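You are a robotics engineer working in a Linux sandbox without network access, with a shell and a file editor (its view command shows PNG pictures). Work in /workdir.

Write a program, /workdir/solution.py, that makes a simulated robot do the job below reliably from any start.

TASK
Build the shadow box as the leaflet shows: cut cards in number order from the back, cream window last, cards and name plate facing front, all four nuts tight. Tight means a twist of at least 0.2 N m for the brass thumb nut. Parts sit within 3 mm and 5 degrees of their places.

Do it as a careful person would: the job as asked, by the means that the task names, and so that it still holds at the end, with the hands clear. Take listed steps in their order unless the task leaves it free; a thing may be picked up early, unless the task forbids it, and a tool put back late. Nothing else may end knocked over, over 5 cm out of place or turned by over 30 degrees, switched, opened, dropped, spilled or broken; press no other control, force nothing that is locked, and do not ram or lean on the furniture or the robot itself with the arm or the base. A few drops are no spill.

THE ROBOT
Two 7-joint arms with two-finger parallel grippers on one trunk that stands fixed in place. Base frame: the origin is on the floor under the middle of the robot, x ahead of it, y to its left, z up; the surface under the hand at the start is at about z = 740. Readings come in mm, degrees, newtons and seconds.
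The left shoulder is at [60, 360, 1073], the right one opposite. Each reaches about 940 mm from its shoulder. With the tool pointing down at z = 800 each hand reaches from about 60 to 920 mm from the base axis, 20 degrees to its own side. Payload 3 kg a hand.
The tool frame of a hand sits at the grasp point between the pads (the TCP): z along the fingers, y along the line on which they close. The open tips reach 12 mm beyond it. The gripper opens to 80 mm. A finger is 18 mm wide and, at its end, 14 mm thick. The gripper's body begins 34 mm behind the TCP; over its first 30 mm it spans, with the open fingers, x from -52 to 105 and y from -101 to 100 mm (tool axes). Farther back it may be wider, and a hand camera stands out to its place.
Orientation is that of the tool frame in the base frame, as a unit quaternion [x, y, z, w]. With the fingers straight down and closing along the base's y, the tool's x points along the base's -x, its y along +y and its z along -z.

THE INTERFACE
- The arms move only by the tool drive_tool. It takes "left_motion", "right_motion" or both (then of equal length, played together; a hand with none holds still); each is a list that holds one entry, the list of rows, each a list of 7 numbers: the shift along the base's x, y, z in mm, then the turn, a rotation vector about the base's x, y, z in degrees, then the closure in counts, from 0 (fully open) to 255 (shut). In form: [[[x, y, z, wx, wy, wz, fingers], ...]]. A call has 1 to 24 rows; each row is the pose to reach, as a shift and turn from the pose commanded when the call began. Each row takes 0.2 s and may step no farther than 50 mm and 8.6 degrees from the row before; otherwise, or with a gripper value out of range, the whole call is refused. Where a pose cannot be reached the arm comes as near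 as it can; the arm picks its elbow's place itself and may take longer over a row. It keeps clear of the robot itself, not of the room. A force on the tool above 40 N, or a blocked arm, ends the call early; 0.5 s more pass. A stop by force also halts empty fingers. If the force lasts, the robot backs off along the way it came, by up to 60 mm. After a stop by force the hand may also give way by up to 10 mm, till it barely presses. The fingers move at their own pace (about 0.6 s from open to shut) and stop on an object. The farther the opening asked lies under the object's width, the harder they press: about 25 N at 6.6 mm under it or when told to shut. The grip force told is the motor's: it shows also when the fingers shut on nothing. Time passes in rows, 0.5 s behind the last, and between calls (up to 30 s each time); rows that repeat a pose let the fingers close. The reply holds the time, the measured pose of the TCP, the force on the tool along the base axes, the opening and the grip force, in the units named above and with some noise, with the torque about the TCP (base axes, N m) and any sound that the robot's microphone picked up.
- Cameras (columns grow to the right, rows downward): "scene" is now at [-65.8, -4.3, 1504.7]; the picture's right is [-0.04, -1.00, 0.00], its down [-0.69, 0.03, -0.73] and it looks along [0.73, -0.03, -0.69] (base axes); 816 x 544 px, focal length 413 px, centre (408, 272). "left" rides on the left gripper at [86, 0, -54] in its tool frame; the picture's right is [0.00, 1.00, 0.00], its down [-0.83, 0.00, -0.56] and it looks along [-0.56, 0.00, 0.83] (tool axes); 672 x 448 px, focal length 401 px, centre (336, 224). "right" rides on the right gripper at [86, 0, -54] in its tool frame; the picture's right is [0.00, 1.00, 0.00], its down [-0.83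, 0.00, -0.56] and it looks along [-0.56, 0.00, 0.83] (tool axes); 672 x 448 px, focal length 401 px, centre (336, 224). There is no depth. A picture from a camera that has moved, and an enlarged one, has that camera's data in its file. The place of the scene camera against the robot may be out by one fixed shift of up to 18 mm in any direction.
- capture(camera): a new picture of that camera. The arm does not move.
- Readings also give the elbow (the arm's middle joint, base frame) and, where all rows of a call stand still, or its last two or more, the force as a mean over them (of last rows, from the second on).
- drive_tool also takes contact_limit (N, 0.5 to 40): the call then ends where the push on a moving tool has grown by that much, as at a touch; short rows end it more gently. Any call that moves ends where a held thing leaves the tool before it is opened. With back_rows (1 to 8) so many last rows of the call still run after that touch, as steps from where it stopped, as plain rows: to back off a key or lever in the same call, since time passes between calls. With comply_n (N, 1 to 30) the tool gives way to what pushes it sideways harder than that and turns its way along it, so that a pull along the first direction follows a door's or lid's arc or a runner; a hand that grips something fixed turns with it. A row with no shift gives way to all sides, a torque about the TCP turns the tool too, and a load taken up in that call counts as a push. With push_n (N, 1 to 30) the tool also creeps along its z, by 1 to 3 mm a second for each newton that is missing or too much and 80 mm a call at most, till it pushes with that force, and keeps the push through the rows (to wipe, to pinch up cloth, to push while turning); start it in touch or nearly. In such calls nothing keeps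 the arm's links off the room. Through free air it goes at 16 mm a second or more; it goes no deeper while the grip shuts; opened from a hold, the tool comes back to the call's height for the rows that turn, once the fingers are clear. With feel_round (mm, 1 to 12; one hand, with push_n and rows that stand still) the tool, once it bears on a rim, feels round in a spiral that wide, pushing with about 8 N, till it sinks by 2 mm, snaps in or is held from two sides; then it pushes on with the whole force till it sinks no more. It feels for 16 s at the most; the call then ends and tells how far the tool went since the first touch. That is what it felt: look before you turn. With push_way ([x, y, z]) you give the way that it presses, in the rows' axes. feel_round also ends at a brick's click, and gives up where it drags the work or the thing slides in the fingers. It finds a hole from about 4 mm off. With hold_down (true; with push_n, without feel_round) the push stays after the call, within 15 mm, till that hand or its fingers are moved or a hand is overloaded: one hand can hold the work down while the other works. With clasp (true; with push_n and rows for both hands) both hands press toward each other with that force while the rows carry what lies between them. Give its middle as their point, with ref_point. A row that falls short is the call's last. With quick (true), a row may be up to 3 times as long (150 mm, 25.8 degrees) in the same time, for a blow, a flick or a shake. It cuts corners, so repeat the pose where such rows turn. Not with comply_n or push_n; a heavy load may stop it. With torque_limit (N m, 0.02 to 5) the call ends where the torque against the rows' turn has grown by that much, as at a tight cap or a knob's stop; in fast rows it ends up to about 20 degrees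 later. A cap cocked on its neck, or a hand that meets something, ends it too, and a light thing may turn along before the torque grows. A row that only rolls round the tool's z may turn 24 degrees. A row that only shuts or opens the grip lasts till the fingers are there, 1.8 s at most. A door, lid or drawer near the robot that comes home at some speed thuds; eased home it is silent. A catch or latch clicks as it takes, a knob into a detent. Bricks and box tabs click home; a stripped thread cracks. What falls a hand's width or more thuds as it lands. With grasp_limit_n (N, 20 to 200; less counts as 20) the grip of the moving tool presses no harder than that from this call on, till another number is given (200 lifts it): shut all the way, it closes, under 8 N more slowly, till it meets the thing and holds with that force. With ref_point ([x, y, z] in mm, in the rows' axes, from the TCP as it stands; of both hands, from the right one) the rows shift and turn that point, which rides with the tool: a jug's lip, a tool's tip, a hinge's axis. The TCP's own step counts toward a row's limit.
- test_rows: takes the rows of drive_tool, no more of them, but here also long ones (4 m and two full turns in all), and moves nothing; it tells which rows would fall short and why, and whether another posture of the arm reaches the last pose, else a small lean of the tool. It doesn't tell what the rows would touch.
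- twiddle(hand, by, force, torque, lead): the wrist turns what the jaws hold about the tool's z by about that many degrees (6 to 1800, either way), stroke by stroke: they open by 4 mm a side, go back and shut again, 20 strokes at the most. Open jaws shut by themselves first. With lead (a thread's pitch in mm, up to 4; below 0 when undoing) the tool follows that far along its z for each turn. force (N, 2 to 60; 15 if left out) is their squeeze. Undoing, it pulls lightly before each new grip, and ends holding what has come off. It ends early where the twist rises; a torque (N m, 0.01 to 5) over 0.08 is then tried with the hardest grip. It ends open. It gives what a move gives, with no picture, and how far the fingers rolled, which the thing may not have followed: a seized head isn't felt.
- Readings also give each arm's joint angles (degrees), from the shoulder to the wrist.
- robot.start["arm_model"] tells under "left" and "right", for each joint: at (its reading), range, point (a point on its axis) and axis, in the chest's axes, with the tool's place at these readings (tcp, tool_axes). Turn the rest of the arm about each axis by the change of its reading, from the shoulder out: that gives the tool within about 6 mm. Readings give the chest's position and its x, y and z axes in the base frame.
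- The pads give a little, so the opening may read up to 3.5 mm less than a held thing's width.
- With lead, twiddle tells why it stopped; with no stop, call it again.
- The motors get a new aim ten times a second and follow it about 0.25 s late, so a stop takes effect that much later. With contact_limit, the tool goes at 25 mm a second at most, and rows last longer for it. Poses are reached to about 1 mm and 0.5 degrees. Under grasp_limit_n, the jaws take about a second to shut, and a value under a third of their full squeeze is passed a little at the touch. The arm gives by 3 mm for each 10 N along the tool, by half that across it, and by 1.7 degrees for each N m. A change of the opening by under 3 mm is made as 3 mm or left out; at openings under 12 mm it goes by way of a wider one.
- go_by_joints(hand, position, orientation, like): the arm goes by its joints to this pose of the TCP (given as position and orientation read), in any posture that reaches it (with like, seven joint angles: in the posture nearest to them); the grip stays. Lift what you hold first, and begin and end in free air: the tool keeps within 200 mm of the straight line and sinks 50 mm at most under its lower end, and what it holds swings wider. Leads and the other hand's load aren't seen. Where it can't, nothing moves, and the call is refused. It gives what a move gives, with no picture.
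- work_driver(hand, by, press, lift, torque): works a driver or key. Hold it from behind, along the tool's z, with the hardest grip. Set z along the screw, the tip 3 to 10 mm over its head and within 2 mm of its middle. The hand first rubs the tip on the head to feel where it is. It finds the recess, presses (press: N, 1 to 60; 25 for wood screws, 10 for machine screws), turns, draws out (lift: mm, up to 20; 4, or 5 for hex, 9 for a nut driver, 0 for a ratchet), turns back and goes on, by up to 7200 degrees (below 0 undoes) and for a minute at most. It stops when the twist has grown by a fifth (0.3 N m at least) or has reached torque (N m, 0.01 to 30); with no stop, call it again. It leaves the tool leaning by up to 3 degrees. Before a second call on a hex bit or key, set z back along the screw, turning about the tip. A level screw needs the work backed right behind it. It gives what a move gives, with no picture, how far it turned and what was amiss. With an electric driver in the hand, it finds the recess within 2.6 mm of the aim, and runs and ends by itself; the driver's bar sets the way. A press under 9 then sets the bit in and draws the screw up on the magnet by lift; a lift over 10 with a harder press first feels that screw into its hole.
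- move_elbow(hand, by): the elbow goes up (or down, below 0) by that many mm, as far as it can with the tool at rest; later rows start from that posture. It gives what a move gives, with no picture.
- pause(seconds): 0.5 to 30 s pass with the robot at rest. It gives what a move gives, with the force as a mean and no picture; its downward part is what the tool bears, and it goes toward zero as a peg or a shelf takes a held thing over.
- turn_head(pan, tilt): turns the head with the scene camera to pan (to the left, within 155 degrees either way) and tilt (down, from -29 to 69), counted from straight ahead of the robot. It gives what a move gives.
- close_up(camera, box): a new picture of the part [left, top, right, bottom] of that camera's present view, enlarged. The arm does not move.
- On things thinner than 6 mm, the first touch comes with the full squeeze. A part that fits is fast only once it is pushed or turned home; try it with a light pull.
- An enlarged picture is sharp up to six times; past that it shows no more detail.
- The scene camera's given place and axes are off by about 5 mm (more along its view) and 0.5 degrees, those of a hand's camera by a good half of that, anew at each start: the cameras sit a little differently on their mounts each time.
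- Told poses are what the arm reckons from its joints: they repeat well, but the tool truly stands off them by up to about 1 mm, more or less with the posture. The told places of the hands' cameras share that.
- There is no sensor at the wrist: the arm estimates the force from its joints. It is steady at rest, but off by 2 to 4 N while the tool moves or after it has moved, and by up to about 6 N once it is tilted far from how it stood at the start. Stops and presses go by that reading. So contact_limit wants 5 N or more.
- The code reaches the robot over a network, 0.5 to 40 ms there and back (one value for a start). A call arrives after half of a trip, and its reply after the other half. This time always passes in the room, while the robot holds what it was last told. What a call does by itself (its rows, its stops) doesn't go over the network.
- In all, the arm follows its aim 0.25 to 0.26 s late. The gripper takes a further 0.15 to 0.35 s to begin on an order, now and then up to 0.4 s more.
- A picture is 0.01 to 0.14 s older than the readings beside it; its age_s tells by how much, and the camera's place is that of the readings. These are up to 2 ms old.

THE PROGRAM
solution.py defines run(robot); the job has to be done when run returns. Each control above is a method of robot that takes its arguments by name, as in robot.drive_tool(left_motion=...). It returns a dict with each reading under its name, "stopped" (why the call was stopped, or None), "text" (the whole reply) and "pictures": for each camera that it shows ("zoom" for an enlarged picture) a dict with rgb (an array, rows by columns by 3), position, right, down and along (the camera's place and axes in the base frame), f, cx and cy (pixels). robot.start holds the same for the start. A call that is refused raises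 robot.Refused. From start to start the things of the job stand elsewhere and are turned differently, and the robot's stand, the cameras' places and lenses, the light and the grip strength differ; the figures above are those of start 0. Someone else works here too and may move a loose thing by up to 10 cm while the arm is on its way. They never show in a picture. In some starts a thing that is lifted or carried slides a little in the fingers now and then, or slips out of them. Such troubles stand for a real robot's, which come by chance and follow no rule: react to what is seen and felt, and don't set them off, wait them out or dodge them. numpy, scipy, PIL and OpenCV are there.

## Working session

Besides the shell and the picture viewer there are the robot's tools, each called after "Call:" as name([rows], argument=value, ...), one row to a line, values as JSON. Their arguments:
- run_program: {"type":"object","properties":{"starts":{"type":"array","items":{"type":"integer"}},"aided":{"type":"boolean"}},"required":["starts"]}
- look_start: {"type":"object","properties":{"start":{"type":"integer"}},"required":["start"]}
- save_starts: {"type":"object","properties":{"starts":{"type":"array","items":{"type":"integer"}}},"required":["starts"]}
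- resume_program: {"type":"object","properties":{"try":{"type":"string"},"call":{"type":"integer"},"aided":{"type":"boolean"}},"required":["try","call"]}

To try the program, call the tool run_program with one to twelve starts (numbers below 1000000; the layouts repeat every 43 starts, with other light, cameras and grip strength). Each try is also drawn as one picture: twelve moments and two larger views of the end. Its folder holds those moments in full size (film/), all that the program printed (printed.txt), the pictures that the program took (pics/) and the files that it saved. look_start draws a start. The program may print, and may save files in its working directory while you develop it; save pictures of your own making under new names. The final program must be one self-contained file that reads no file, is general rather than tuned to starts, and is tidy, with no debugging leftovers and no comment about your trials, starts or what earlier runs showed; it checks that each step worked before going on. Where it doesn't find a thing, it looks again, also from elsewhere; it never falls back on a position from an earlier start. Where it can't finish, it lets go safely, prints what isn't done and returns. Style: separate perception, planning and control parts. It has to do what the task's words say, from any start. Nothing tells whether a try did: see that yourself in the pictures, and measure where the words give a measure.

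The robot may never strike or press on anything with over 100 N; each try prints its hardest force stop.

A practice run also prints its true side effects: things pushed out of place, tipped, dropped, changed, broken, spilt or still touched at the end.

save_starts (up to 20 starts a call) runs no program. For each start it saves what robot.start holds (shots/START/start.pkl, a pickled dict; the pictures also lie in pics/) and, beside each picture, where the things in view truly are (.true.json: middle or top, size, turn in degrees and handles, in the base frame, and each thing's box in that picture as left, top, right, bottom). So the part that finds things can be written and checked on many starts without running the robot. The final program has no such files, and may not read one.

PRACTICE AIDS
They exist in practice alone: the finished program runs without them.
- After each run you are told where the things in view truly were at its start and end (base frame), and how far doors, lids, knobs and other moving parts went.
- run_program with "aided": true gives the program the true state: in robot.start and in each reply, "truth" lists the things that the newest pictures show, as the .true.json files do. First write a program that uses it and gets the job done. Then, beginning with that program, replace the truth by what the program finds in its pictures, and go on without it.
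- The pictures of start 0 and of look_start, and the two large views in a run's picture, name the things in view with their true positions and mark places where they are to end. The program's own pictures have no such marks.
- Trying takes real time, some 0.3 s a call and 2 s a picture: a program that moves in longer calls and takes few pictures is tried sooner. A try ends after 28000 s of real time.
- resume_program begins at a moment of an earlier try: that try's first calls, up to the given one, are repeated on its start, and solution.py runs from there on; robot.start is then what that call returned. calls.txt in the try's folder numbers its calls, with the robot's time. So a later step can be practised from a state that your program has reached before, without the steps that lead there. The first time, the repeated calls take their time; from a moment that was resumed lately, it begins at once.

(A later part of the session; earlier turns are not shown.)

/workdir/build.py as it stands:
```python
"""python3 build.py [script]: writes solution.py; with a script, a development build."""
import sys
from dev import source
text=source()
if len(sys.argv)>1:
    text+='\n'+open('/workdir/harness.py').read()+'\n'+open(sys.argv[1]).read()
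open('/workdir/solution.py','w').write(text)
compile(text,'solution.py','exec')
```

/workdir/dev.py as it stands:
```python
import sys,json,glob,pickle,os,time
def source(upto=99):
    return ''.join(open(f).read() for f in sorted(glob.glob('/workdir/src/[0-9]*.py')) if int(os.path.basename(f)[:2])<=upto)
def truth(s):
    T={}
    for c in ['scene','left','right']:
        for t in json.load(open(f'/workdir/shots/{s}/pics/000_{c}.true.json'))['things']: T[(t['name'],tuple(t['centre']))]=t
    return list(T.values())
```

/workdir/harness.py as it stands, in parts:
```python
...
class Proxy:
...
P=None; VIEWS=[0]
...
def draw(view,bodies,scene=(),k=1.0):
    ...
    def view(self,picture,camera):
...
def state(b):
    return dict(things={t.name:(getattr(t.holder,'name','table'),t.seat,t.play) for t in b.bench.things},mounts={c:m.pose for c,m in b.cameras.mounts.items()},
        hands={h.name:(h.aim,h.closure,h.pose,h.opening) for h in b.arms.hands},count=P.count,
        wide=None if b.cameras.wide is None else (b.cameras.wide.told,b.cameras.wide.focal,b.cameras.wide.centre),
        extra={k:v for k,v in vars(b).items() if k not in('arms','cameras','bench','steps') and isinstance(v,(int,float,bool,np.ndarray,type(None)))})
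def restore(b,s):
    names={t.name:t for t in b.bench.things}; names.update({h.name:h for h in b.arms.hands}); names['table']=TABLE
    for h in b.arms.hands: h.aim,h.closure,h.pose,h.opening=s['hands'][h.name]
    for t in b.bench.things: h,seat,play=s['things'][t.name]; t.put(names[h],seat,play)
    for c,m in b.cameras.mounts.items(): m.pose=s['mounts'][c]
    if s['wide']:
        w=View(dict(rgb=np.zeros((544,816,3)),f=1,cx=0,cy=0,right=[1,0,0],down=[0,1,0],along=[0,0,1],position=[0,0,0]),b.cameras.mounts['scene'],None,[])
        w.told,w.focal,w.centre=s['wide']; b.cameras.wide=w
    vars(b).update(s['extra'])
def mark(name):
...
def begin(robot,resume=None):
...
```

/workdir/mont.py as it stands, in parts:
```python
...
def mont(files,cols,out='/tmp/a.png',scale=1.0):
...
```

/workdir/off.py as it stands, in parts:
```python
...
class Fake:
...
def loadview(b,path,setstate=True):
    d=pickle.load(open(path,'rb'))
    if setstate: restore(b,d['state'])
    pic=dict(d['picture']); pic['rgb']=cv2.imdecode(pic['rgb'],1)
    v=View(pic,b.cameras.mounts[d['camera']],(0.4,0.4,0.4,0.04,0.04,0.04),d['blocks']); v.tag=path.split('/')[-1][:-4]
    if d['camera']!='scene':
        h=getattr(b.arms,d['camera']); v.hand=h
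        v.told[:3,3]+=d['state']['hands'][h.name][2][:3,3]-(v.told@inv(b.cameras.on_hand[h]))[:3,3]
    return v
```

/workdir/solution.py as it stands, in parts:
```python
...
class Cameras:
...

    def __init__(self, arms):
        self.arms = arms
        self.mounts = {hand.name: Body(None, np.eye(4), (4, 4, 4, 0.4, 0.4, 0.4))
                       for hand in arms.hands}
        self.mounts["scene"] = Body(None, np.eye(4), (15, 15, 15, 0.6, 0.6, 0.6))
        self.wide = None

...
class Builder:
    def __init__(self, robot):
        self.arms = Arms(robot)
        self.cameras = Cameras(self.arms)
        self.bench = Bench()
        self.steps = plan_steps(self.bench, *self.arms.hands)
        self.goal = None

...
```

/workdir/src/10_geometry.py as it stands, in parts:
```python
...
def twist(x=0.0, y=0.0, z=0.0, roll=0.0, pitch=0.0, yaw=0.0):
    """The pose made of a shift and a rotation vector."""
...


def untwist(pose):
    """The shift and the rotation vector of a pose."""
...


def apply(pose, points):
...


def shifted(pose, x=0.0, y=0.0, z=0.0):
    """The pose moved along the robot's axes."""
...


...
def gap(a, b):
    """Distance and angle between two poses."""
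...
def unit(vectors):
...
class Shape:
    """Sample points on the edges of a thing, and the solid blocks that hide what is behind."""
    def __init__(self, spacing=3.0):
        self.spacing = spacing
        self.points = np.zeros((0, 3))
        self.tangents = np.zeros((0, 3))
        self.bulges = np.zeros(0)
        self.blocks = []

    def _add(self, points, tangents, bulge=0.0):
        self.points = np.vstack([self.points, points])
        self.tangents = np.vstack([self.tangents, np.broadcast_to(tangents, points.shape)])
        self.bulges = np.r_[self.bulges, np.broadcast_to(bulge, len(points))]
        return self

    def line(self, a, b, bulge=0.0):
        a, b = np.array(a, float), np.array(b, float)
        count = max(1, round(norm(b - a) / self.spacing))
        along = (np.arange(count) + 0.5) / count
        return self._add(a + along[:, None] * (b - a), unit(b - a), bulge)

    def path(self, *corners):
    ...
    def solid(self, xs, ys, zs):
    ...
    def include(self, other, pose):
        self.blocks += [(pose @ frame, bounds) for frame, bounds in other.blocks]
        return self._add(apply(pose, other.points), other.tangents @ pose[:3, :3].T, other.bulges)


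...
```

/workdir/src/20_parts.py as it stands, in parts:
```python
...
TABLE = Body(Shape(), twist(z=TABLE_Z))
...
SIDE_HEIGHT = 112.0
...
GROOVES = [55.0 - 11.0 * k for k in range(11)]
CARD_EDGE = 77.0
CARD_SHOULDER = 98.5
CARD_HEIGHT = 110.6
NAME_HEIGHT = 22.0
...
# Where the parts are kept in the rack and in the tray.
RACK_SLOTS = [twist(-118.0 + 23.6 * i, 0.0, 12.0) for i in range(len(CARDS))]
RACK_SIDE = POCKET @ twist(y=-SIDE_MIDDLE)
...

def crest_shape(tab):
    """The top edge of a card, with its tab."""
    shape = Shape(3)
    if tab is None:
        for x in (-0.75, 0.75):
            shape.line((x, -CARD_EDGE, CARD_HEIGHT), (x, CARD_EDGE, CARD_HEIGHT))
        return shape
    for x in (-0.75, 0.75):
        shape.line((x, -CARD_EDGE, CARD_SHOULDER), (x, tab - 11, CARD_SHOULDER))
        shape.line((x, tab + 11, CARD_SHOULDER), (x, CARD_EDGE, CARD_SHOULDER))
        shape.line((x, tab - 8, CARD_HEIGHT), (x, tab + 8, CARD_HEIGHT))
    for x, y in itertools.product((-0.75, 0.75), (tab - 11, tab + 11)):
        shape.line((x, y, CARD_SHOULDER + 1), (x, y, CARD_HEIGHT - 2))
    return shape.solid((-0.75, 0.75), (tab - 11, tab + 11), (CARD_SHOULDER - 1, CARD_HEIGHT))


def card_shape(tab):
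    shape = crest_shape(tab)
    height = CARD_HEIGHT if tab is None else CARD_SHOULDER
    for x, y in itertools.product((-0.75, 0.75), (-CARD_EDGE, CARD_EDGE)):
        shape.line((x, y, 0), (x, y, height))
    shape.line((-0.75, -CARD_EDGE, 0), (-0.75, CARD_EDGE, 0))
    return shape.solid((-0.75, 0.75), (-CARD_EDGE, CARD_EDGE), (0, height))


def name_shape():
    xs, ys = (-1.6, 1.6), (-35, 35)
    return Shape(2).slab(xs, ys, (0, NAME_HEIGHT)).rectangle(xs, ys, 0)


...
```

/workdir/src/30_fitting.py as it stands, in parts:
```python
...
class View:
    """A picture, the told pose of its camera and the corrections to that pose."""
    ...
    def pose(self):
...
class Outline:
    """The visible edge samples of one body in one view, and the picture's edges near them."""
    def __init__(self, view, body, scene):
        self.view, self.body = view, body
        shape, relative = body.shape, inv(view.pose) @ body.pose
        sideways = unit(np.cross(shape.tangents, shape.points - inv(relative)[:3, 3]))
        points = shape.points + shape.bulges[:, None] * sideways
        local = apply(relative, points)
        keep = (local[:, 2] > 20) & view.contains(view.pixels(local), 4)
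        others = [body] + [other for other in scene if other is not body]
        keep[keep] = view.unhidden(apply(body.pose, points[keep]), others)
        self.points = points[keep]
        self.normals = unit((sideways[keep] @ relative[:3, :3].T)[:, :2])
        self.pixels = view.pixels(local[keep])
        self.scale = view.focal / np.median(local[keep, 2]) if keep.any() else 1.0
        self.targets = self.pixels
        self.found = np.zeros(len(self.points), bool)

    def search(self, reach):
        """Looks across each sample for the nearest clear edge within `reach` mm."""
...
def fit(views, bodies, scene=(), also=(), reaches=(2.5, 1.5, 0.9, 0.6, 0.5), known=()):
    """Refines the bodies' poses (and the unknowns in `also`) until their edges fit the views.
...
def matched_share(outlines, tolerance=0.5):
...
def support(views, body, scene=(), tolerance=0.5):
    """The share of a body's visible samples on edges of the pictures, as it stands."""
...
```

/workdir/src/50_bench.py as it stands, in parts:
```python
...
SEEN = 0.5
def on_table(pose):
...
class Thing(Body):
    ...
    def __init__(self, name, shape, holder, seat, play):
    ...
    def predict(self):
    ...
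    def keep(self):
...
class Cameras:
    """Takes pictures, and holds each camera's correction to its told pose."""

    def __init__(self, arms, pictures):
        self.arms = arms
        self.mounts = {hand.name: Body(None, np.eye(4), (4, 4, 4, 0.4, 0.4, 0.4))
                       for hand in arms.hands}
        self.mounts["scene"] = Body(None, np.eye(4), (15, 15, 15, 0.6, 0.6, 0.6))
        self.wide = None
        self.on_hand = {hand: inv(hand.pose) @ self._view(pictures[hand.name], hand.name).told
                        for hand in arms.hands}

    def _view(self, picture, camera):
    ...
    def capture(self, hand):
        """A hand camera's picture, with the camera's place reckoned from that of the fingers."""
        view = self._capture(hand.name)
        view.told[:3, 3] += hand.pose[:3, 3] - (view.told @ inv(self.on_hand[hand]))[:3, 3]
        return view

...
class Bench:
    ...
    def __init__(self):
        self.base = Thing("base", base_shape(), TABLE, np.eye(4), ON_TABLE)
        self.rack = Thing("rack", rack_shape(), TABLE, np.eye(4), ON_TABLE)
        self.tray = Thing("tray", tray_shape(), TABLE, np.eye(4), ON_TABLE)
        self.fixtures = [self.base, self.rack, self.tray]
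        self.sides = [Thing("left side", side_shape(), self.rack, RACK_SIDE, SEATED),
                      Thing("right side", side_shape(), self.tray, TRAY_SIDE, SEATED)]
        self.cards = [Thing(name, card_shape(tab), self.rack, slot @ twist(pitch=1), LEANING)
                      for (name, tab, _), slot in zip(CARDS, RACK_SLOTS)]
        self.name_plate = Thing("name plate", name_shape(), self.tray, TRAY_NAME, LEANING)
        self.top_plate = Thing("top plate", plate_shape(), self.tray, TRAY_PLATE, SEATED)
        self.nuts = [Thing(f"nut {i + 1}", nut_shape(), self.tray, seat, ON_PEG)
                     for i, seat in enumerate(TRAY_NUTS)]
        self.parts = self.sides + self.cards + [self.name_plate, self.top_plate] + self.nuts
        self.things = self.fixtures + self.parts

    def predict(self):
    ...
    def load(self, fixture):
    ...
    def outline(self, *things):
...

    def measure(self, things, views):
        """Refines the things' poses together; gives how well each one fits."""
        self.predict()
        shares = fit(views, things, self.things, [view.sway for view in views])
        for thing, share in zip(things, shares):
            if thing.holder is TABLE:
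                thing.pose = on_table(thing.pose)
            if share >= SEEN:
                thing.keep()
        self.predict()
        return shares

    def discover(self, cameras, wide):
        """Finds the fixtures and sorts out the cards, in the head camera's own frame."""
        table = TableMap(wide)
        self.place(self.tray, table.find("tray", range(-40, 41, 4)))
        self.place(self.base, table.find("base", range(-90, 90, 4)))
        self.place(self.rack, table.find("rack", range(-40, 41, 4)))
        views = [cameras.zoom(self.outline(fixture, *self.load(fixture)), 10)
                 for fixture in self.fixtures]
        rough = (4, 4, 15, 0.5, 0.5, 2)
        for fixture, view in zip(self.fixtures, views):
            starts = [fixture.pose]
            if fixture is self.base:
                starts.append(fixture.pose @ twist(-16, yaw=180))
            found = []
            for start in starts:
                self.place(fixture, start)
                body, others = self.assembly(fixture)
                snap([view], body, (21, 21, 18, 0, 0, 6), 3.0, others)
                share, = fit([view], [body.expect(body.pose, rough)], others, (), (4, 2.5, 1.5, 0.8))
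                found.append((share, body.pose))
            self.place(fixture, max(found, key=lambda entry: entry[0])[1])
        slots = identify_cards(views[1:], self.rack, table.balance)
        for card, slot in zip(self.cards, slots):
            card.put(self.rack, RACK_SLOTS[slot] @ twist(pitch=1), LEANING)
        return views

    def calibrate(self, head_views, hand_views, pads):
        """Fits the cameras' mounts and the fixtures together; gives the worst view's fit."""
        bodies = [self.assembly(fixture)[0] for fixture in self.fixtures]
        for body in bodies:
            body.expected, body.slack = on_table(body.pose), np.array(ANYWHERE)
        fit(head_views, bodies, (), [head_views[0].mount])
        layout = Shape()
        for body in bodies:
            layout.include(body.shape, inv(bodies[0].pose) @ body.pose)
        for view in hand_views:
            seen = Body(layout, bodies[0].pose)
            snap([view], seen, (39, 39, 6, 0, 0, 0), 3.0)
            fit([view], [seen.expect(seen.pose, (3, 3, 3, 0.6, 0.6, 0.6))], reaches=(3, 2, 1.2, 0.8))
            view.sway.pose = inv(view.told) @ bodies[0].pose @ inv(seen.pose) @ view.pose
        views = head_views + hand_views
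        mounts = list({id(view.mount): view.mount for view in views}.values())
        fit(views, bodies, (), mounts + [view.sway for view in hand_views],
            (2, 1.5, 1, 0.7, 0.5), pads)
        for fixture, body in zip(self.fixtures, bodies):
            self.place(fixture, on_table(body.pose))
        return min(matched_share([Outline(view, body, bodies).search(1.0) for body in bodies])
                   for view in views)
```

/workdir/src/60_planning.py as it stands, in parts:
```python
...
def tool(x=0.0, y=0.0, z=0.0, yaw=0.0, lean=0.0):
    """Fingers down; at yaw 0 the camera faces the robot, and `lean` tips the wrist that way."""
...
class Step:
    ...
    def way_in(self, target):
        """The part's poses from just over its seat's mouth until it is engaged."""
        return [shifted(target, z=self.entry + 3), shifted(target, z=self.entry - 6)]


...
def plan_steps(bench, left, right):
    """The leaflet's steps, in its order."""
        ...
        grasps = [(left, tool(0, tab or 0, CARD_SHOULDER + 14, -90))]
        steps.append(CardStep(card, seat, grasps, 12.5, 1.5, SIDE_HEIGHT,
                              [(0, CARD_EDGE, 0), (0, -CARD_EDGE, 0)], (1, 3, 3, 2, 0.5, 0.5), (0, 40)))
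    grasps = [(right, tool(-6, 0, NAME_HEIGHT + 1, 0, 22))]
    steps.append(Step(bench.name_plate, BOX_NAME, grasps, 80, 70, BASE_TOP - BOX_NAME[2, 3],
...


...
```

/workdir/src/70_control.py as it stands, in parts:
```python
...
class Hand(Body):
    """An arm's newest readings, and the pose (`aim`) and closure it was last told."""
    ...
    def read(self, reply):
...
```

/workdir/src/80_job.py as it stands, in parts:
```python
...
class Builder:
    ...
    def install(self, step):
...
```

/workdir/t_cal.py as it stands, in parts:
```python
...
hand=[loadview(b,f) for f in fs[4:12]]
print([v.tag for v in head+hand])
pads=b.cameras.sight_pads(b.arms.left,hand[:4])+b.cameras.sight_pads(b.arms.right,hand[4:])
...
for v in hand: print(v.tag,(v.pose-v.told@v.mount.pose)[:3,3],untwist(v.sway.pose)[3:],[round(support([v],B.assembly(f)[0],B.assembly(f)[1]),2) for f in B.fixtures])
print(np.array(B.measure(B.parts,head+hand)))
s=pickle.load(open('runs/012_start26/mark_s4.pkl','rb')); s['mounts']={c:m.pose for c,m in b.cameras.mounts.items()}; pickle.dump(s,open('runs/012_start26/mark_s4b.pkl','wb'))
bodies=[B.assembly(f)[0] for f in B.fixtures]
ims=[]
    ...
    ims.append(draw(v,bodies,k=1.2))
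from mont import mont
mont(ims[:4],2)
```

View /tmp/a.png

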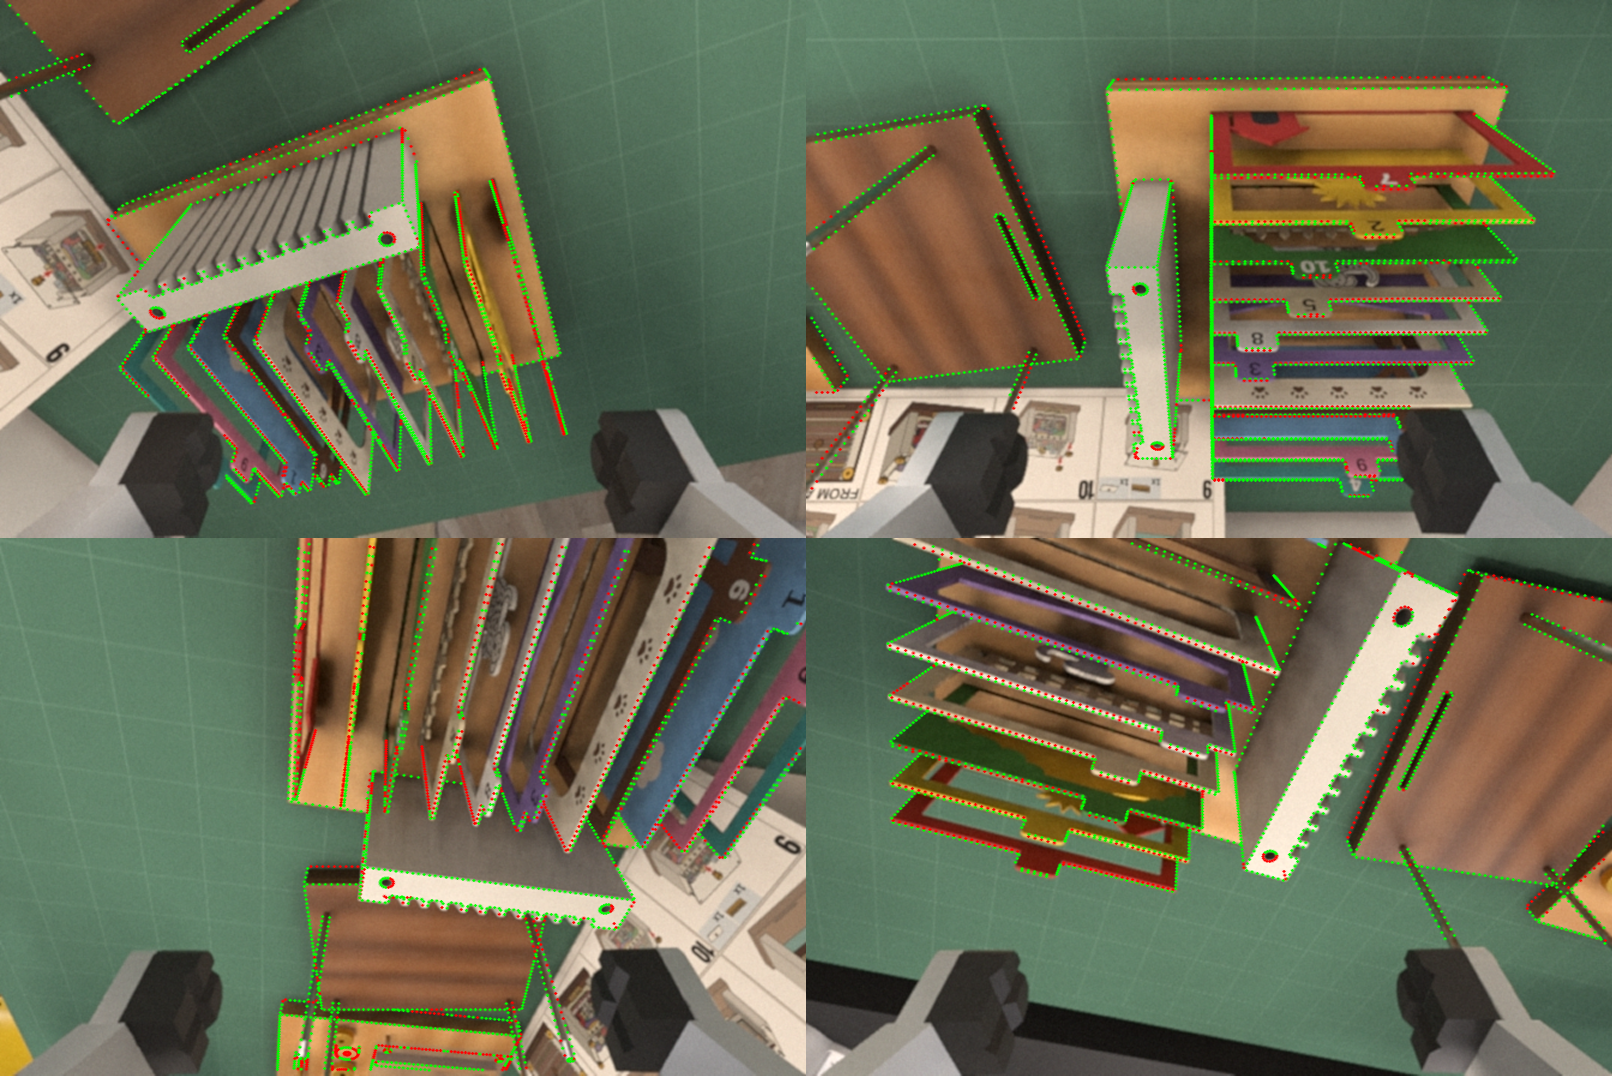

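```bash
cd /workdir && python3 - <<'EOF'
p='src/50_bench.py'; s=open(p).read()
a=s.index("    def measure(self, things, views):"); b=s.index("    def discover")
s=s[:a]+'''    def measure(self, things, views, mounts=(), known=()):
        """Refines the things' poses together; gives how well each one fits."""
        self.predict()
        unknowns = [view.sway for view in views] + list(mounts)
        shares = fit(views, things, self.things, unknowns, known=known)
        for thing, share in zip(things, shares):
            if thing.holder is TABLE:
                thing.pose = on_table(thing.pose)
            if share >= SEEN:
                thing.keep()
        self.predict()
        return shares

'''+s[b:]
a=s.index("        return min(matched_share([Outline")
s=s[:a]+'''        self.measure(self.things, views, mounts, pads)
        return min(matched_share([Outline(view, thing, self.things).search(1.0)
                                  for thing in self.things]) for view in views)


'''
s=s.replace("twist(pitch=1)","twist(pitch=1.5)")
open(p,'w').write(s)
p='src/40_finding.py'; s=open(p).read()
s=s.replace("twist(pitch=1)","twist(pitch=1.5)")
open(p,'w').write(s)
s=open('t_cal.py').read()
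s=s[:s.index("bodies=[B.assembly")]
s=s.replace("print([v.tag for v in head+hand])","for c in B.cards: c.seat=c.seat@twist(pitch=.5)")
s=s.replace("print(np.array(B.measure(B.parts,head+hand)))","print(np.array(B.measure(B.parts,head+hand)))\nfor c in B.parts: print(c.name,untwist(c.seat))")
open('t_cal.py','w').write(s)
EOF
time python3 t_cal.py
```

```text
left [-1.6  -0.66 -0.45 -0.   -0.   -0.  ]
right [-1.6  -1.14  3.1  -0.    0.    0.  ]
scene [0. 0. 0. 0. 0. 0.]
0.5978363123236125
left [-1.26 -0.59  0.34 -0.1  -0.06  0.35]
right [-1.02 -0.89  3.37 -0.04 -0.19 -0.09]
scene [ 1.19  7.28 11.14 -0.12  0.62 -0.32]
base [ 665.72 -212.23  740.      0.      0.    -81.06]
rack [667.45  86.48 740.     0.     0.    -0.11]
tray [ 713.25 -438.2   740.      0.      0.     -0.05]
[np.float64(1.0), np.float64(0.88), np.float64(1.0), np.float64(0.99), np.float64(1.0), np.float64(0.99), np.float64(0.99), np.float64(0.99)]
0010_left [ 0.94  0.44 -0.4 ] [-0.01 -0.09  0.07] [np.float64(0.96), np.float64(0.63), np.float64(0.0)]
0012_left [ 1.95  0.28 -0.35] [ 0.02 -0.08  0.07] [np.float64(0.79), np.float64(0.81), np.float64(0.72)]
0014_left [-0.21 -0.64 -0.72] [-0.06  0.17 -0.07] [np.float64(0.83), np.float64(0.55), np.float64(0.61)]
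0016_left [ 0.44 -0.38 -0.65] [0.03 0.02 0.  ] [np.float64(0.79), np.float64(0.68), np.float64(0.75)]
0019_right [0.2  0.03 0.29] [-0.02  0.    0.01] [np.float64(0.92), np.float64(0.0), np.float64(0.9)]
0021_right [0.12 0.23 0.27] [-0.01 -0.02 -0.01] [np.float64(0.94), np.float64(0.44), np.float64(0.91)]
0023_right [-0.08  0.42  0.22] [ 0.    0.01 -0.02] [np.float64(0.85), np.float64(0.8), np.float64(0.94)]
0025_right [-0.14 -0.06  0.06] [-0.01  0.01 -0.02] [np.float64(0.96), np.float64(0.73), np.float64(0.89)]
[0.92 0.99 0.72 0.69 0.7  0.82 0.76 0.72 0.67 0.67 0.73 0.68 0.64 0.94 0.89 0.35 0.88 0.93 0.91]
left side [  -2.14 -111.64   12.39   -0.06    0.03    0.03]
right side [ -48.16 -134.01   18.3    -0.04    0.2   180.  ]
blue card 1 [68.54  0.3  12.44  0.08  2.46  0.18]
yellow card 2 [-96.18   0.47  11.89   0.16   1.86   0.16]
purple card 3 [-2.16 -0.16 12.77 -0.04  2.   -0.15]
teal card 4 [116.64   0.12  12.35  -0.14   1.86  -0.04]
beige card 5 [-49.77  -0.07  12.19  -0.01   2.16  -0.07]
brown card 6 [45.54 -0.1  11.66 -0.21  1.56 -0.18]
red card 7 [-120.48    0.13   12.81   -0.23    2.66   -0.4 ]
white card 8 [-26.36   0.69  13.04   0.27   2.43  -0.16]
pink card 9 [92.87  0.61 11.83 -0.11  2.52  0.05]
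green card 10 [-70.91   0.23  11.33   0.04   1.07   0.69]
cream window [21.95  0.64 13.43  0.18  1.54 -0.14]
name plate [-154.22    0.18   18.03    0.07    3.02    0.01]
top plate [-0.14 -0.   30.02 -0.12 -0.01  0.04]
nut 1 [-103.7   66.    20.2    0.     0.     0. ]
nut 2 [-104.12   20.07   20.09   -0.04    0.17    0.04]
nut 3 [-104.1   -25.92   20.12   -0.05    0.2     0.04]
nut 4 [-104.11  -71.94   20.2     0.      0.22    0.04]
real	0m11.116s
user	0m14.291s
sys	0m0.315s
```

```bash
cd /workdir && python3 - <<'EOF'
p='src/20_parts.py'; s=open(p).read()
s=s.replace("RACK_SLOTS = [twist(-118.0 + 23.6 * i, 0.0, 12.0) for","RACK_SLOTS = [twist(-119.7 + 23.6 * i, 0.0, 12.0, pitch=1.8) for")
open(p,'w').write(s)
for p in ('src/50_bench.py','src/40_finding.py'):
    s=open(p).read(); s=s.replace(" @ twist(pitch=1.5)",""); open(p,'w').write(s)
s=open('t_cal.py').read()
s=s.replace("for c in B.cards: c.seat=c.seat@twist(pitch=.5)","for c in B.cards: c.seat=min(RACK_SLOTS,key=lambda s:gap(s,c.seat)[0])")
s+='''
from mont import mont
mont([draw(v,B.things,k=1.2) for v in hand[:4]],2)
'''
open('t_cal.py','w').write(s)
EOF
time python3 t_cal.py
```

```text
left [-1.6  -0.66 -0.45 -0.   -0.   -0.  ]
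right [-1.6  -1.14  3.1  -0.    0.    0.  ]
scene [0. 0. 0. 0. 0. 0.]
0.5412930627654554
left [-1.41 -0.59  0.35 -0.1  -0.    0.3 ]
right [-1.12 -0.89  3.37 -0.04 -0.15 -0.12]
scene [ 2.5   7.69 10.45 -0.1   0.55 -0.34]
base [ 665.29 -212.23  740.      0.      0.    -81.  ]
rack [666.74  86.5  740.     0.     0.    -0.05]
tray [ 713.02 -438.16  740.      0.      0.      0.01]
[np.float64(1.0), np.float64(0.88), np.float64(1.0), np.float64(0.99), np.float64(0.99), np.float64(0.99), np.float64(0.99), np.float64(0.99)]
0010_left [ 0.73  0.44 -0.32] [ 0.02 -0.06  0.11] [np.float64(0.96), np.float64(0.68), np.float64(0.0)]
0012_left [ 1.32  0.29 -0.35] [ 0.05 -0.12  0.03] [np.float64(0.78), np.float64(0.78), np.float64(0.72)]
0014_left [-1.42 -0.9  -0.86] [-0.07  0.17 -0.13] [np.float64(0.8), np.float64(0.46), np.float64(0.61)]
0016_left [ 0.06 -0.53 -0.62] [-0.01 -0.02 -0.02] [np.float64(0.79), np.float64(0.7), np.float64(0.75)]
0019_right [-0.12 -0.07  0.35] [-0.01 -0.   -0.01] [np.float64(0.92), np.float64(0.0), np.float64(0.9)]
0021_right [-0.16  0.08  0.32] [-0.01 -0.02 -0.02] [np.float64(0.94), np.float64(0.42), np.float64(0.91)]
0023_right [-0.29  0.33  0.26] [-0.01  0.01 -0.03] [np.float64(0.84), np.float64(0.79), np.float64(0.94)]
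0025_right [-0.4  -0.12  0.08] [-0.01 -0.01 -0.04] [np.float64(0.96), np.float64(0.74), np.float64(0.9)]
[0.91 0.98 0.74 0.72 0.74 0.84 0.74 0.68 0.74 0.7  0.75 0.75 0.71 0.94 0.89 0.37 0.9  0.93 0.92]
left side [  -1.73 -111.59   12.34   -0.03    0.06    0.03]
right side [ -48.12 -133.93   18.25   -0.06    0.16  179.99]
blue card 1 [69.18  0.31 12.43  0.1   1.7  -0.11]
yellow card 2 [-95.31   0.52  12.34   0.15   1.44   0.08]
purple card 3 [-1.67 -0.12 12.41 -0.    1.92 -0.28]
teal card 4 [117.11   0.19  12.    -0.09   1.67  -0.16]
beige card 5 [-49.85  -0.05  12.03  -0.05   2.72  -0.29]
brown card 6 [45.93  0.04 11.89 -0.06  1.66 -0.23]
red card 7 [-119.83    0.37   12.09   -0.02    2.08   -0.13]
white card 8 [-26.02   0.6   11.93   0.14   2.64  -0.16]
pink card 9 [93.31  0.72 11.73  0.03  2.04 -0.01]
green card 10 [-72.36   0.16  11.8   -0.05   1.69  -0.18]
cream window [22.13  0.56 12.91  0.08  1.63  0.07]
name plate [-154.22    0.27   18.01    0.08    3.21    0.  ]
top plate [-0.04  0.04 29.99 -0.1  -0.02  0.02]
nut 1 [-103.7   66.    20.2    0.     0.     0. ]
nut 2 [-104.01   20.14   20.05   -0.06    0.16   -0.06]
nut 3 [-104.02  -25.84   20.09   -0.05    0.2    -0.06]
nut 4 [-104.06  -71.86   20.16    0.01    0.22   -0.06]
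real	0m11.255s
user	0m14.309s
sys	0m0.327s
```

```bash
cd /workdir && cat > t_cal2.py <<'EOF'
exec(open('t_cal.py').read().replace("print(","(lambda *a:0)("))
v=hand[2]
a=draw(v,B.things,k=3)[:1100,700:2000]
v.sway.pose=inv(v.told)@twist(0.8,0,-0.4)@v.told
print([round(support([v],t,B.things),2) for t in B.things])
c=draw(v,B.things,k=3)[:1100,700:2000]
cv2.imwrite('/tmp/a.png',np.hstack([a[:,:900],c[:,:900]]))
EOF
python3 t_cal2.py
```

```text
[np.float64(0.69), np.float64(0.89), np.float64(0.68), np.float64(0.53), np.float64(0.0), np.float64(0.42), np.float64(0.43), np.float64(0.52), np.float64(0.33), np.float64(0.5), np.float64(0.58), np.float64(0.64), np.float64(0.53), np.float64(0.53), np.float64(0.56), np.float64(0.56), np.float64(0.25), np.float64(0.41), np.float64(0.28), np.float64(0.15), np.float64(0.0), np.float64(0.0)]
```

View /tmp/a.png

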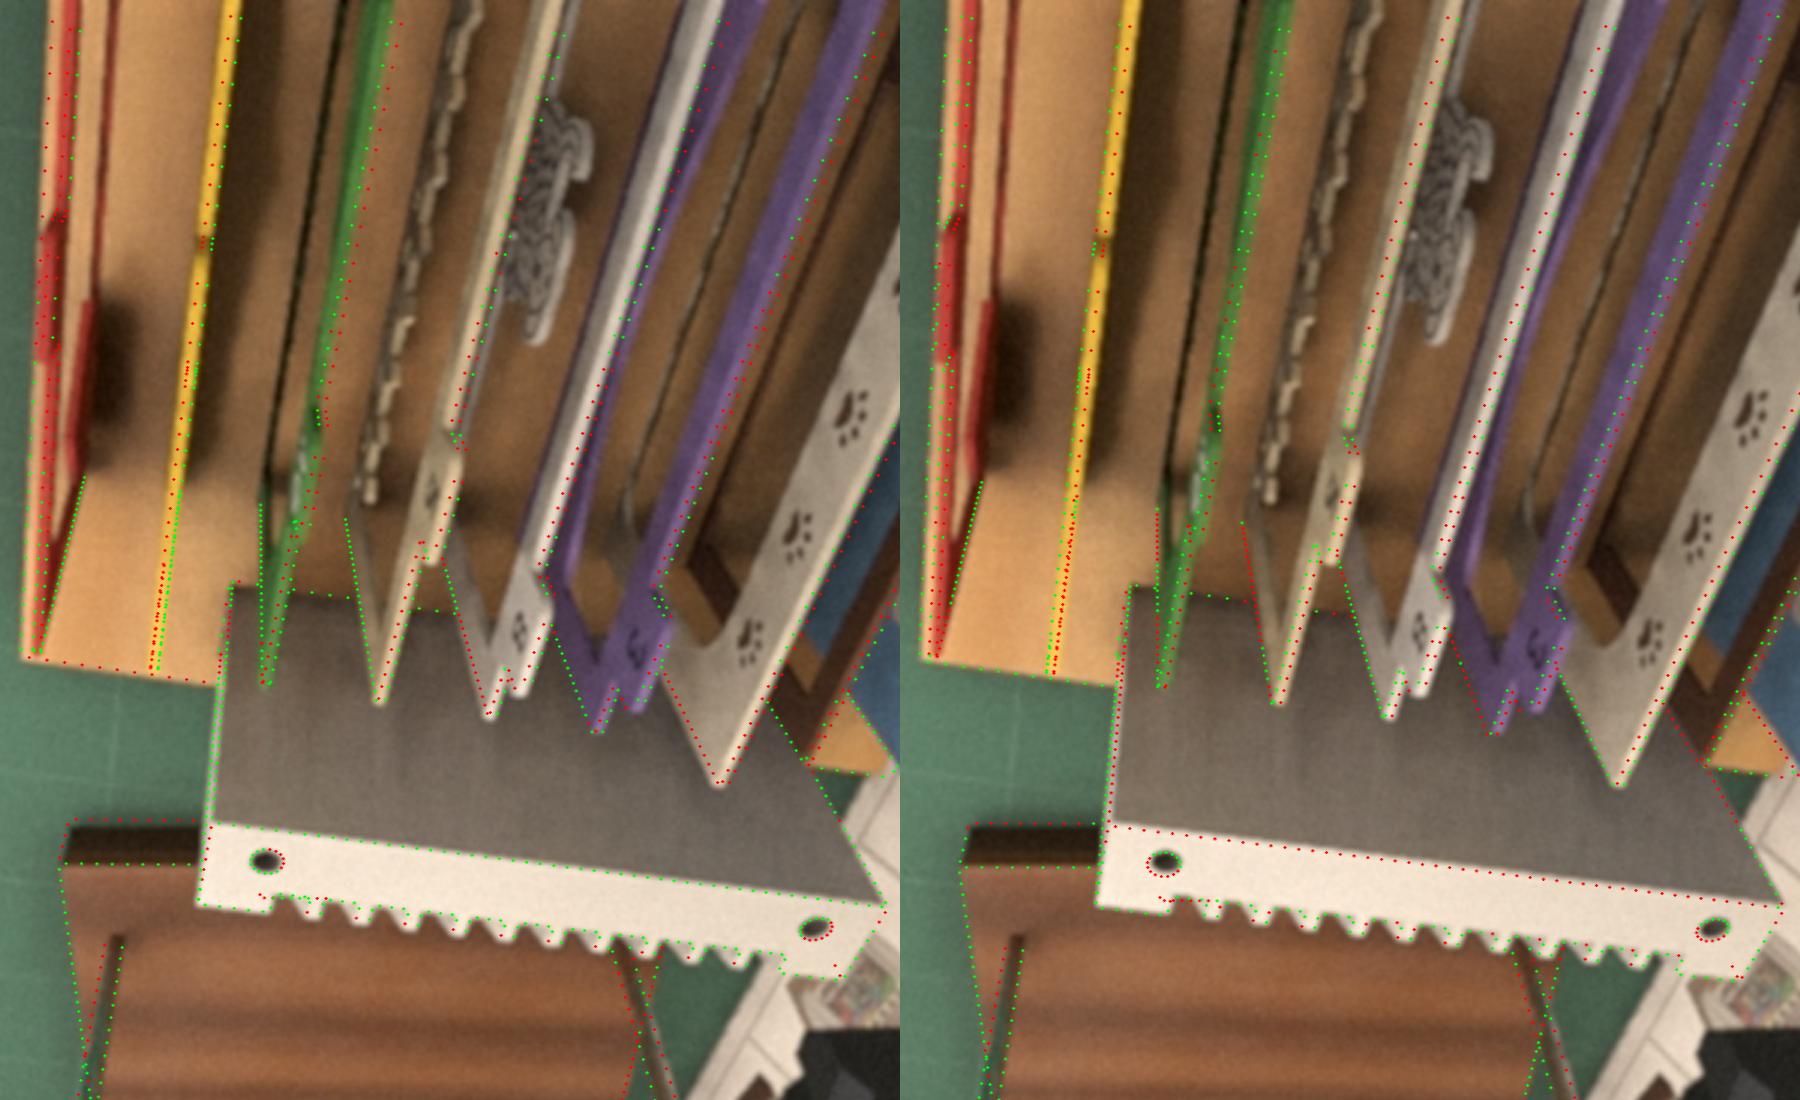

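```bash
cd /workdir && python3 - <<'EOF'
p='src/10_geometry.py'; s=open(p).read()
s=s.replace('''        self.bulges = np.zeros(0)
        self.blocks = []

    def _add(self, points, tangents, bulge=0.0):''','''        self.bulges = np.zeros(0)
        self.faces = np.zeros((0, 2, 3))
        self.blocks = []

    def _add(self, points, tangents, bulge=0.0, faces=0.0):''')
s=s.replace('''len(points))]
        return self

    def line(self, a, b, bulge=0.0):''','''len(points))]
        self.faces = np.vstack([self.faces, np.broadcast_to(faces, (len(points), 2, 3))])
        return self

    def line(self, a, b, bulge=0.0, faces=0.0):''')
s=s.replace("unit(b - a), bulge)\n",'''unit(b - a), bulge, faces)

    def rim(self, a, b, outward, thickness):
        """A stretch of a thin sheet's rim in the y-z plane; it shows only as an outline."""
        for side in (-1, 1):
            x = side * thickness / 2
            self.line((x, *a), (x, *b), faces=[(side, 0, 0), (0, *outward)])
        return self
''')
s=s.replace('''        return self._add(apply(pose, other.points), other.tangents @ pose[:3, :3].T, other.bulges)''','''        turn = pose[:3, :3].T
        return self._add(apply(pose, other.points), other.tangents @ turn, other.bulges,
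                         other.faces @ turn)''')
open(p,'w').write(s)

p='src/20_parts.py'; s=open(p).read()
a=s.index("def crest_shape"); b=s.index("def name_shape")
s=s[:a]+'''def crest_shape(tab):
    """The top edge of a card, with its tab."""
    shape, low, high = Shape(2), CARD_SHOULDER, CARD_HEIGHT
    if tab is None:
        return shape.rim((-CARD_EDGE, high), (CARD_EDGE, high), (0, 1), CARD_THICKNESS)
    shape.rim((tab - 8, high), (tab + 8, high), (0, 1), CARD_THICKNESS)
    for side in (-1, 1):
        y = tab + 11 * side
        shape.rim((y, low), (side * CARD_EDGE, low), (0, 1), CARD_THICKNESS)
        shape.rim((y, low + 1), (y, high - 2), (side, 0), CARD_THICKNESS)
    return shape.solid(CARD_FACES, (tab - 11, tab + 11), (low - 1, high))


def card_shape(tab):
    shape = crest_shape(tab)
    height = CARD_HEIGHT if tab is None else CARD_SHOULDER
    for side in (-1, 1):
        shape.rim((side * CARD_EDGE, 0), (side * CARD_EDGE, height), (side, 0), CARD_THICKNESS)
    shape.rim((-CARD_EDGE, 0), (CARD_EDGE, 0), (0, -1), CARD_THICKNESS)
    return shape.solid(CARD_FACES, (-CARD_EDGE, CARD_EDGE), (0, height))


'''+s[b:]
s=s.replace("CARD_EDGE = 77.0\n","CARD_THICKNESS = 1.5\nCARD_FACES = (-CARD_THICKNESS / 2, CARD_THICKNESS / 2)\nCARD_EDGE = 77.0\n")
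open(p,'w').write(s)

p='src/30_fitting.py'; s=open(p).read()
s=s.replace('''        sideways = unit(np.cross(shape.tangents, shape.points - inv(relative)[:3, 3]))
''','''        rays = shape.points - inv(relative)[:3, 3]
        sideways = unit(np.cross(shape.tangents, rays))
''')
s=s.replace('''        others = [body] +''','''        keep &= np.einsum("ijk,ik->ij", shape.faces, rays).max(axis=1) >= 0
        others = [body] +''')
open(p,'w').write(s)
p='src/60_planning.py'; s=open(p).read()
s=s.replace("grasps, 12.5, 1.5, SIDE_HEIGHT","grasps, 12.5, CARD_THICKNESS, SIDE_HEIGHT")
open(p,'w').write(s)
EOF
time python3 t_cal.py; cat t_disc.py
```

```text
left [-1.6  -0.66 -0.45 -0.   -0.   -0.  ]
right [-1.6  -1.14  3.1  -0.    0.    0.  ]
scene [0. 0. 0. 0. 0. 0.]
0.7945013979496738
left [-1.34 -0.64  0.36 -0.13 -0.03  0.32]
right [-1.09 -0.89  3.37 -0.04 -0.17 -0.11]
scene [ 2.01  6.89 10.77 -0.15  0.58 -0.34]
base [ 665.46 -212.29  740.      0.      0.    -81.02]
rack [666.91  86.42 740.     0.     0.    -0.03]
tray [ 713.1  -438.23  740.      0.      0.     -0.01]
[np.float64(1.0), np.float64(0.88), np.float64(1.0), np.float64(0.99), np.float64(1.0), np.float64(0.99), np.float64(0.99), np.float64(0.99)]
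0010_left [ 0.41  0.33 -0.53] [ 0.04 -0.08 -0.04] [np.float64(0.96), np.float64(0.78), np.float64(0.0)]
0012_left [ 1.24  0.14 -0.51] [ 0.01 -0.08  0.03] [np.float64(0.79), np.float64(0.92), np.float64(0.74)]
0014_left [ 0.03 -0.59 -0.71] [-0.03  0.1   0.04] [np.float64(0.82), np.float64(0.92), np.float64(0.6)]
0016_left [ 0.12 -0.27 -1.1 ] [-0.02  0.06 -0.02] [np.float64(0.79), np.float64(0.9), np.float64(0.77)]
0019_right [ 0.07 -0.07  0.32] [-0.02 -0.01 -0.01] [np.float64(0.92), np.float64(0.0), np.float64(0.9)]
0021_right [-0.    0.1   0.29] [-0.   -0.03 -0.02] [np.float64(0.94), np.float64(0.44), np.float64(0.92)]
0023_right [-0.18  0.34  0.22] [-0.    0.01 -0.02] [np.float64(0.86), np.float64(0.83), np.float64(0.94)]
0025_right [-0.25 -0.1   0.05] [-0.02  0.01 -0.03] [np.float64(0.96), np.float64(0.78), np.float64(0.89)]
[0.92 0.99 0.93 0.9  0.92 0.94 0.92 0.69 0.77 0.93 0.94 0.88 0.97 0.94 0.89 0.36 0.89 0.93 0.92]
left side [  -1.89 -111.63   12.22   -0.06    0.03   -0.  ]
right side [ -48.11 -133.94   18.21   -0.02    0.18  179.99]
blue card 1 [68.71  0.42 12.57  0.14  1.71  0.06]
yellow card 2 [-97.51   0.5   12.42   0.09   2.92   0.02]
purple card 3 [-2.05 -0.1  12.53 -0.15  2.13 -0.06]
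teal card 4 [116.74   0.19  12.31  -0.04   1.41  -0.11]
beige card 5 [-49.96   0.13  12.51  -0.02   2.58  -0.02]
brown card 6 [45.47 -0.03 12.01 -0.16  1.7  -0.04]
red card 7 [-119.81    0.45   12.3    -0.04    2.08   -0.19]
white card 8 [-26.15   0.44  12.52   0.02   2.42  -0.  ]
pink card 9 [92.25  0.69 12.5   0.21  1.94  0.13]
green card 10 [-72.5    0.29  12.47   0.05   1.55   0.04]
cream window [22.15  0.44 13.52  0.07  1.17  0.05]
name plate [-154.16    0.27   18.02    0.09    3.08   -0.  ]
top plate [-0.07  0.06 29.93 -0.1   0.01  0.03]
nut 1 [-103.7   66.    20.2    0.     0.     0. ]
nut 2 [-104.03   20.14   20.06   -0.02    0.18   -0.03]
nut 3 [-104.03  -25.84   20.08   -0.04    0.21   -0.03]
nut 4 [-104.05  -71.86   20.14    0.01    0.23   -0.03]
from dev import *
import numpy; numpy.set_printoptions(suppress=True,legacy="1.25")
exec(source(80))
from geo import load
class Cams:
    def __init__(s,run,mount): s.i=iter(['sc_base','sc_rack','sc_tray']); s.run=run; s.m=mount
    def zoom(s,*a): return View(load(f'runs/{s.run}/{next(s.i)}'),s.m,(.4,.4,.4,.04,.04,.04),[])
for run in ('009_start18','009_start6'):
    mounts={c:Body(None,np.eye(4),(4,4,4,.4,.4,.4)) for c in ('left','right')}; mounts['scene']=Body(None,np.eye(4),(15,15,15,.6,.6,.6))
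    b=Bench(); t=time.time()
    hv=b.discover(Cams(run,mounts['scene']),View(load(f'runs/{run}/sc_all'),mounts['scene'],None,[]))
    print(time.time()-t,[untwist(f.pose).round(1) for f in b.fixtures],[c.name.split()[0] for c in sorted(b.cards,key=lambda c:c.seat[0,3])])
    H=[View(load(f'runs/{run}/{h}_cal{i}'),mounts[h],(.4,.4,.4,.04,.04,.04),[]) for h in ('left','right') for i in range(4)]
    t=time.time();print(b.calibrate(hv,H),time.time()-t,[untwist(f.pose).round(1) for f in b.fixtures],[untwist(m.pose).round(2) for m in mounts.values()])
    t=time.time();print(np.round(b.measure(b.parts,hv+H),2),time.time()-t)
    for p in b.parts: print(p.name,untwist(p.seat).round(1))
    bodies=[b.assembly(f)[0] for f in b.fixtures]
    print([round(matched_share([Outline(v,x,bodies).search(1.0) for x in bodies]),2) for v in hv+H])
exec(open('harness.py').read())
from mont import mont
mont([draw(v,bodies) for v in hv+H[::2]+H[-1:]][:9],3,scale=.8)
real	0m12.251s
user	0m15.352s
sys	0m0.340s
```

```bash
cd /workdir && python3 - <<'EOF'
p='src/60_planning.py'; s=open(p).read()
s=s.replace("tool(-6, 0, NAME_HEIGHT + 1, 0, 22)","tool(-7.5, 0, NAME_HEIGHT + 3, 0, 24)")
s=s.replace("return [shifted(target, z=self.entry + 3), shifted(target, z=self.entry - 6)]","return [shifted(target, z=self.entry + 3), shifted(target, z=self.entry - 5)]")
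open(p,'w').write(s)
EOF
cat > d4.py <<'EOF'
def run(robot):
    b=begin(robot,'012_start26/mark_s4b.pkl'); a=b.arms
    for i in range(5,13):
        b.install(b.steps[i]); mark(f's{i}')
EOF
python3 build.py d4.py
```

```text
(no output)
```

Call:
resume_program(try="012_start26", call=176)

```text
start 26: the program crashed; ended at 248 s after 0 calls; force stops 0; side effects: none; picture: runs/013_start26/film.png
truly, at the start (base frame, mm): shadow box base middle [664.0, -204.0, 814.0], turned -171.0 degrees; grooved side middle [665.0, -28.0, 808.0], turned 90.0 degrees; grooved side middle [665.0, -569.0, 814.0], turned -90.0 degrees; blue cut card middle [737.0, 87.0, 807.0], turned -90.0 degrees; yellow cut card middle [572.0, 87.0, 807.0], turned -90.0 degrees; purple cut card middle [667.0, 87.0, 807.0], turned -90.0 degrees; teal cut card middle [785.0, 87.0, 807.0], turned -90.0 degrees; beige cut card middle [620.0, 87.0, 807.0], turned -90.0 degrees; brown cut card middle [714.0, 87.0, 807.0], turned -90.0 degrees; red cut card middle [549.0, 87.0, 807.0], turned -90.0 degrees; white cut card middle [643.0, 87.0, 807.0], turned -90.0 degrees; pink cut card middle [761.0, 87.0, 807.0], turned -90.0 degrees; green cut card middle [596.0, 87.0, 808.0], turned -90.0 degrees; cream window card middle [690.0, 87.0, 808.0], turned -90.0 degrees; clear top plate middle [713.0, -438.0, 784.0], turned -90.0 degrees; brass name plate middle [560.0, -438.0, 769.0], turned -90.0 degrees
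truly, at the end (base frame, mm): shadow box base middle [506.0, -190.0, 814.0], turned -90.0 degrees; grooved side middle [514.0, -106.0, 818.0], turned 90.0 degrees; grooved side middle [514.0, -274.0, 818.0], turned -90.0 degrees; blue cut card middle [569.0, -191.0, 817.0], turned -90.0 degrees; yellow cut card middle [558.0, -191.0, 817.0], turned -90.0 degrees; purple cut card middle [548.0, -190.0, 817.0], turned -90.0 degrees; beige cut card middle [620.0, 87.0, 807.0], turned -90.0 degrees; brown cut card middle [714.0, 87.0, 807.0], turned -90.0 degrees; red cut card middle [549.0, 87.0, 807.0], turned -90.0 degrees; white cut card middle [640.0, 87.0, 807.0], turned -90.0 degrees; pink cut card middle [761.0, 87.0, 807.0], turned -90.0 degrees; green cut card middle [596.0, 87.0, 808.0], turned -90.0 degrees; cream window card middle [691.0, 87.0, 807.0], turned -90.0 degrees; clear top plate middle [713.0, -438.0, 784.0], turned -90.0 degrees; brass name plate middle [560.0, -438.0, 769.0], turned -90.0 degrees; brass thumb nut middle [601.0, -349.0, 764.0], turned -35.0 degrees
Traceback (most recent call last):
  File "solution.py", line 1411, in run
    b=begin(robot,'012_start26/mark_s4b.pkl'); a=b.arms
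  File "solution.py", line 1401, in begin
    P=Proxy(robot); B=Builder(P); wrap_all()
                      ~~~~~~~^^^
  File "solution.py", line 1160, in __init__
    self.cameras = Cameras(self.arms, robot.start["pictures"])
                   ~~~~~~~^^^^^^^^^^^^^^^^^^^^^^^^^^^^^^^^^^^^
  File "solution.py", line 658, in __init__
    self.on_hand = {hand: inv(hand.pose) @ self._view(pictures[hand.name], hand.name).told
                                                      ~~~~~~~~^^^^^^^^^^^
KeyError: 'right'
```

```bash
cd /workdir && python3 - <<'EOF'
p='src/50_bench.py'; s=open(p).read()
s=s.replace('''        self.on_hand = {hand: inv(hand.pose) @ self._view(pictures[hand.name], hand.name).told
                        for hand in arms.hands}
''','''        self.on_hand = {}
''').replace("def __init__(self, arms, pictures):","def __init__(self, arms):")
s=s.replace('''        view.told[:3, 3] += hand.pose[:3, 3] - (view.told @ inv(self.on_hand[hand]))[:3, 3]
''','''        on_hand = self.on_hand.setdefault(hand, inv(hand.pose) @ view.told)
        view.told[:3, 3] += hand.pose[:3, 3] - (view.told @ inv(on_hand))[:3, 3]
''')
open(p,'w').write(s)
p='src/80_job.py'; s=open(p).read()
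s=s.replace('Cameras(self.arms, robot.start["pictures"])',"Cameras(self.arms)"); open(p,'w').write(s)
p='harness.py'; s=open(p).read()
s=s.replace("count=P.count,\n","count=P.count,on_hand={h.name:p for h,p in b.cameras.on_hand.items()},\n")
s=s.replace("    if s['wide']:\n","    b.cameras.on_hand={names[h]:p for h,p in s.get('on_hand',{}).items()}\n    if s['wide']:\n")
open(p,'w').write(s)
p='off.py'; s=open(p).read()
s=s.replace("inv(b.cameras.on_hand[h])","inv(b.cameras.on_hand.setdefault(h,inv(d['state']['hands'][h.name][2])@v.told))")
open(p,'w').write(s)
EOF
python3 - <<'EOF'
from off import *
st=Fake.start
s=pickle.load(open('runs/012_start26/mark_s4b.pkl','rb'))
s['on_hand']={c:inv(Hand(c,st).pose)@View(st['pictures'][c],None,None,[]).told for c in('left','right')}
pickle.dump(s,open('runs/012_start26/mark_s4b.pkl','wb'))
EOF
python3 build.py d4.py
```

```text
(no output)
```

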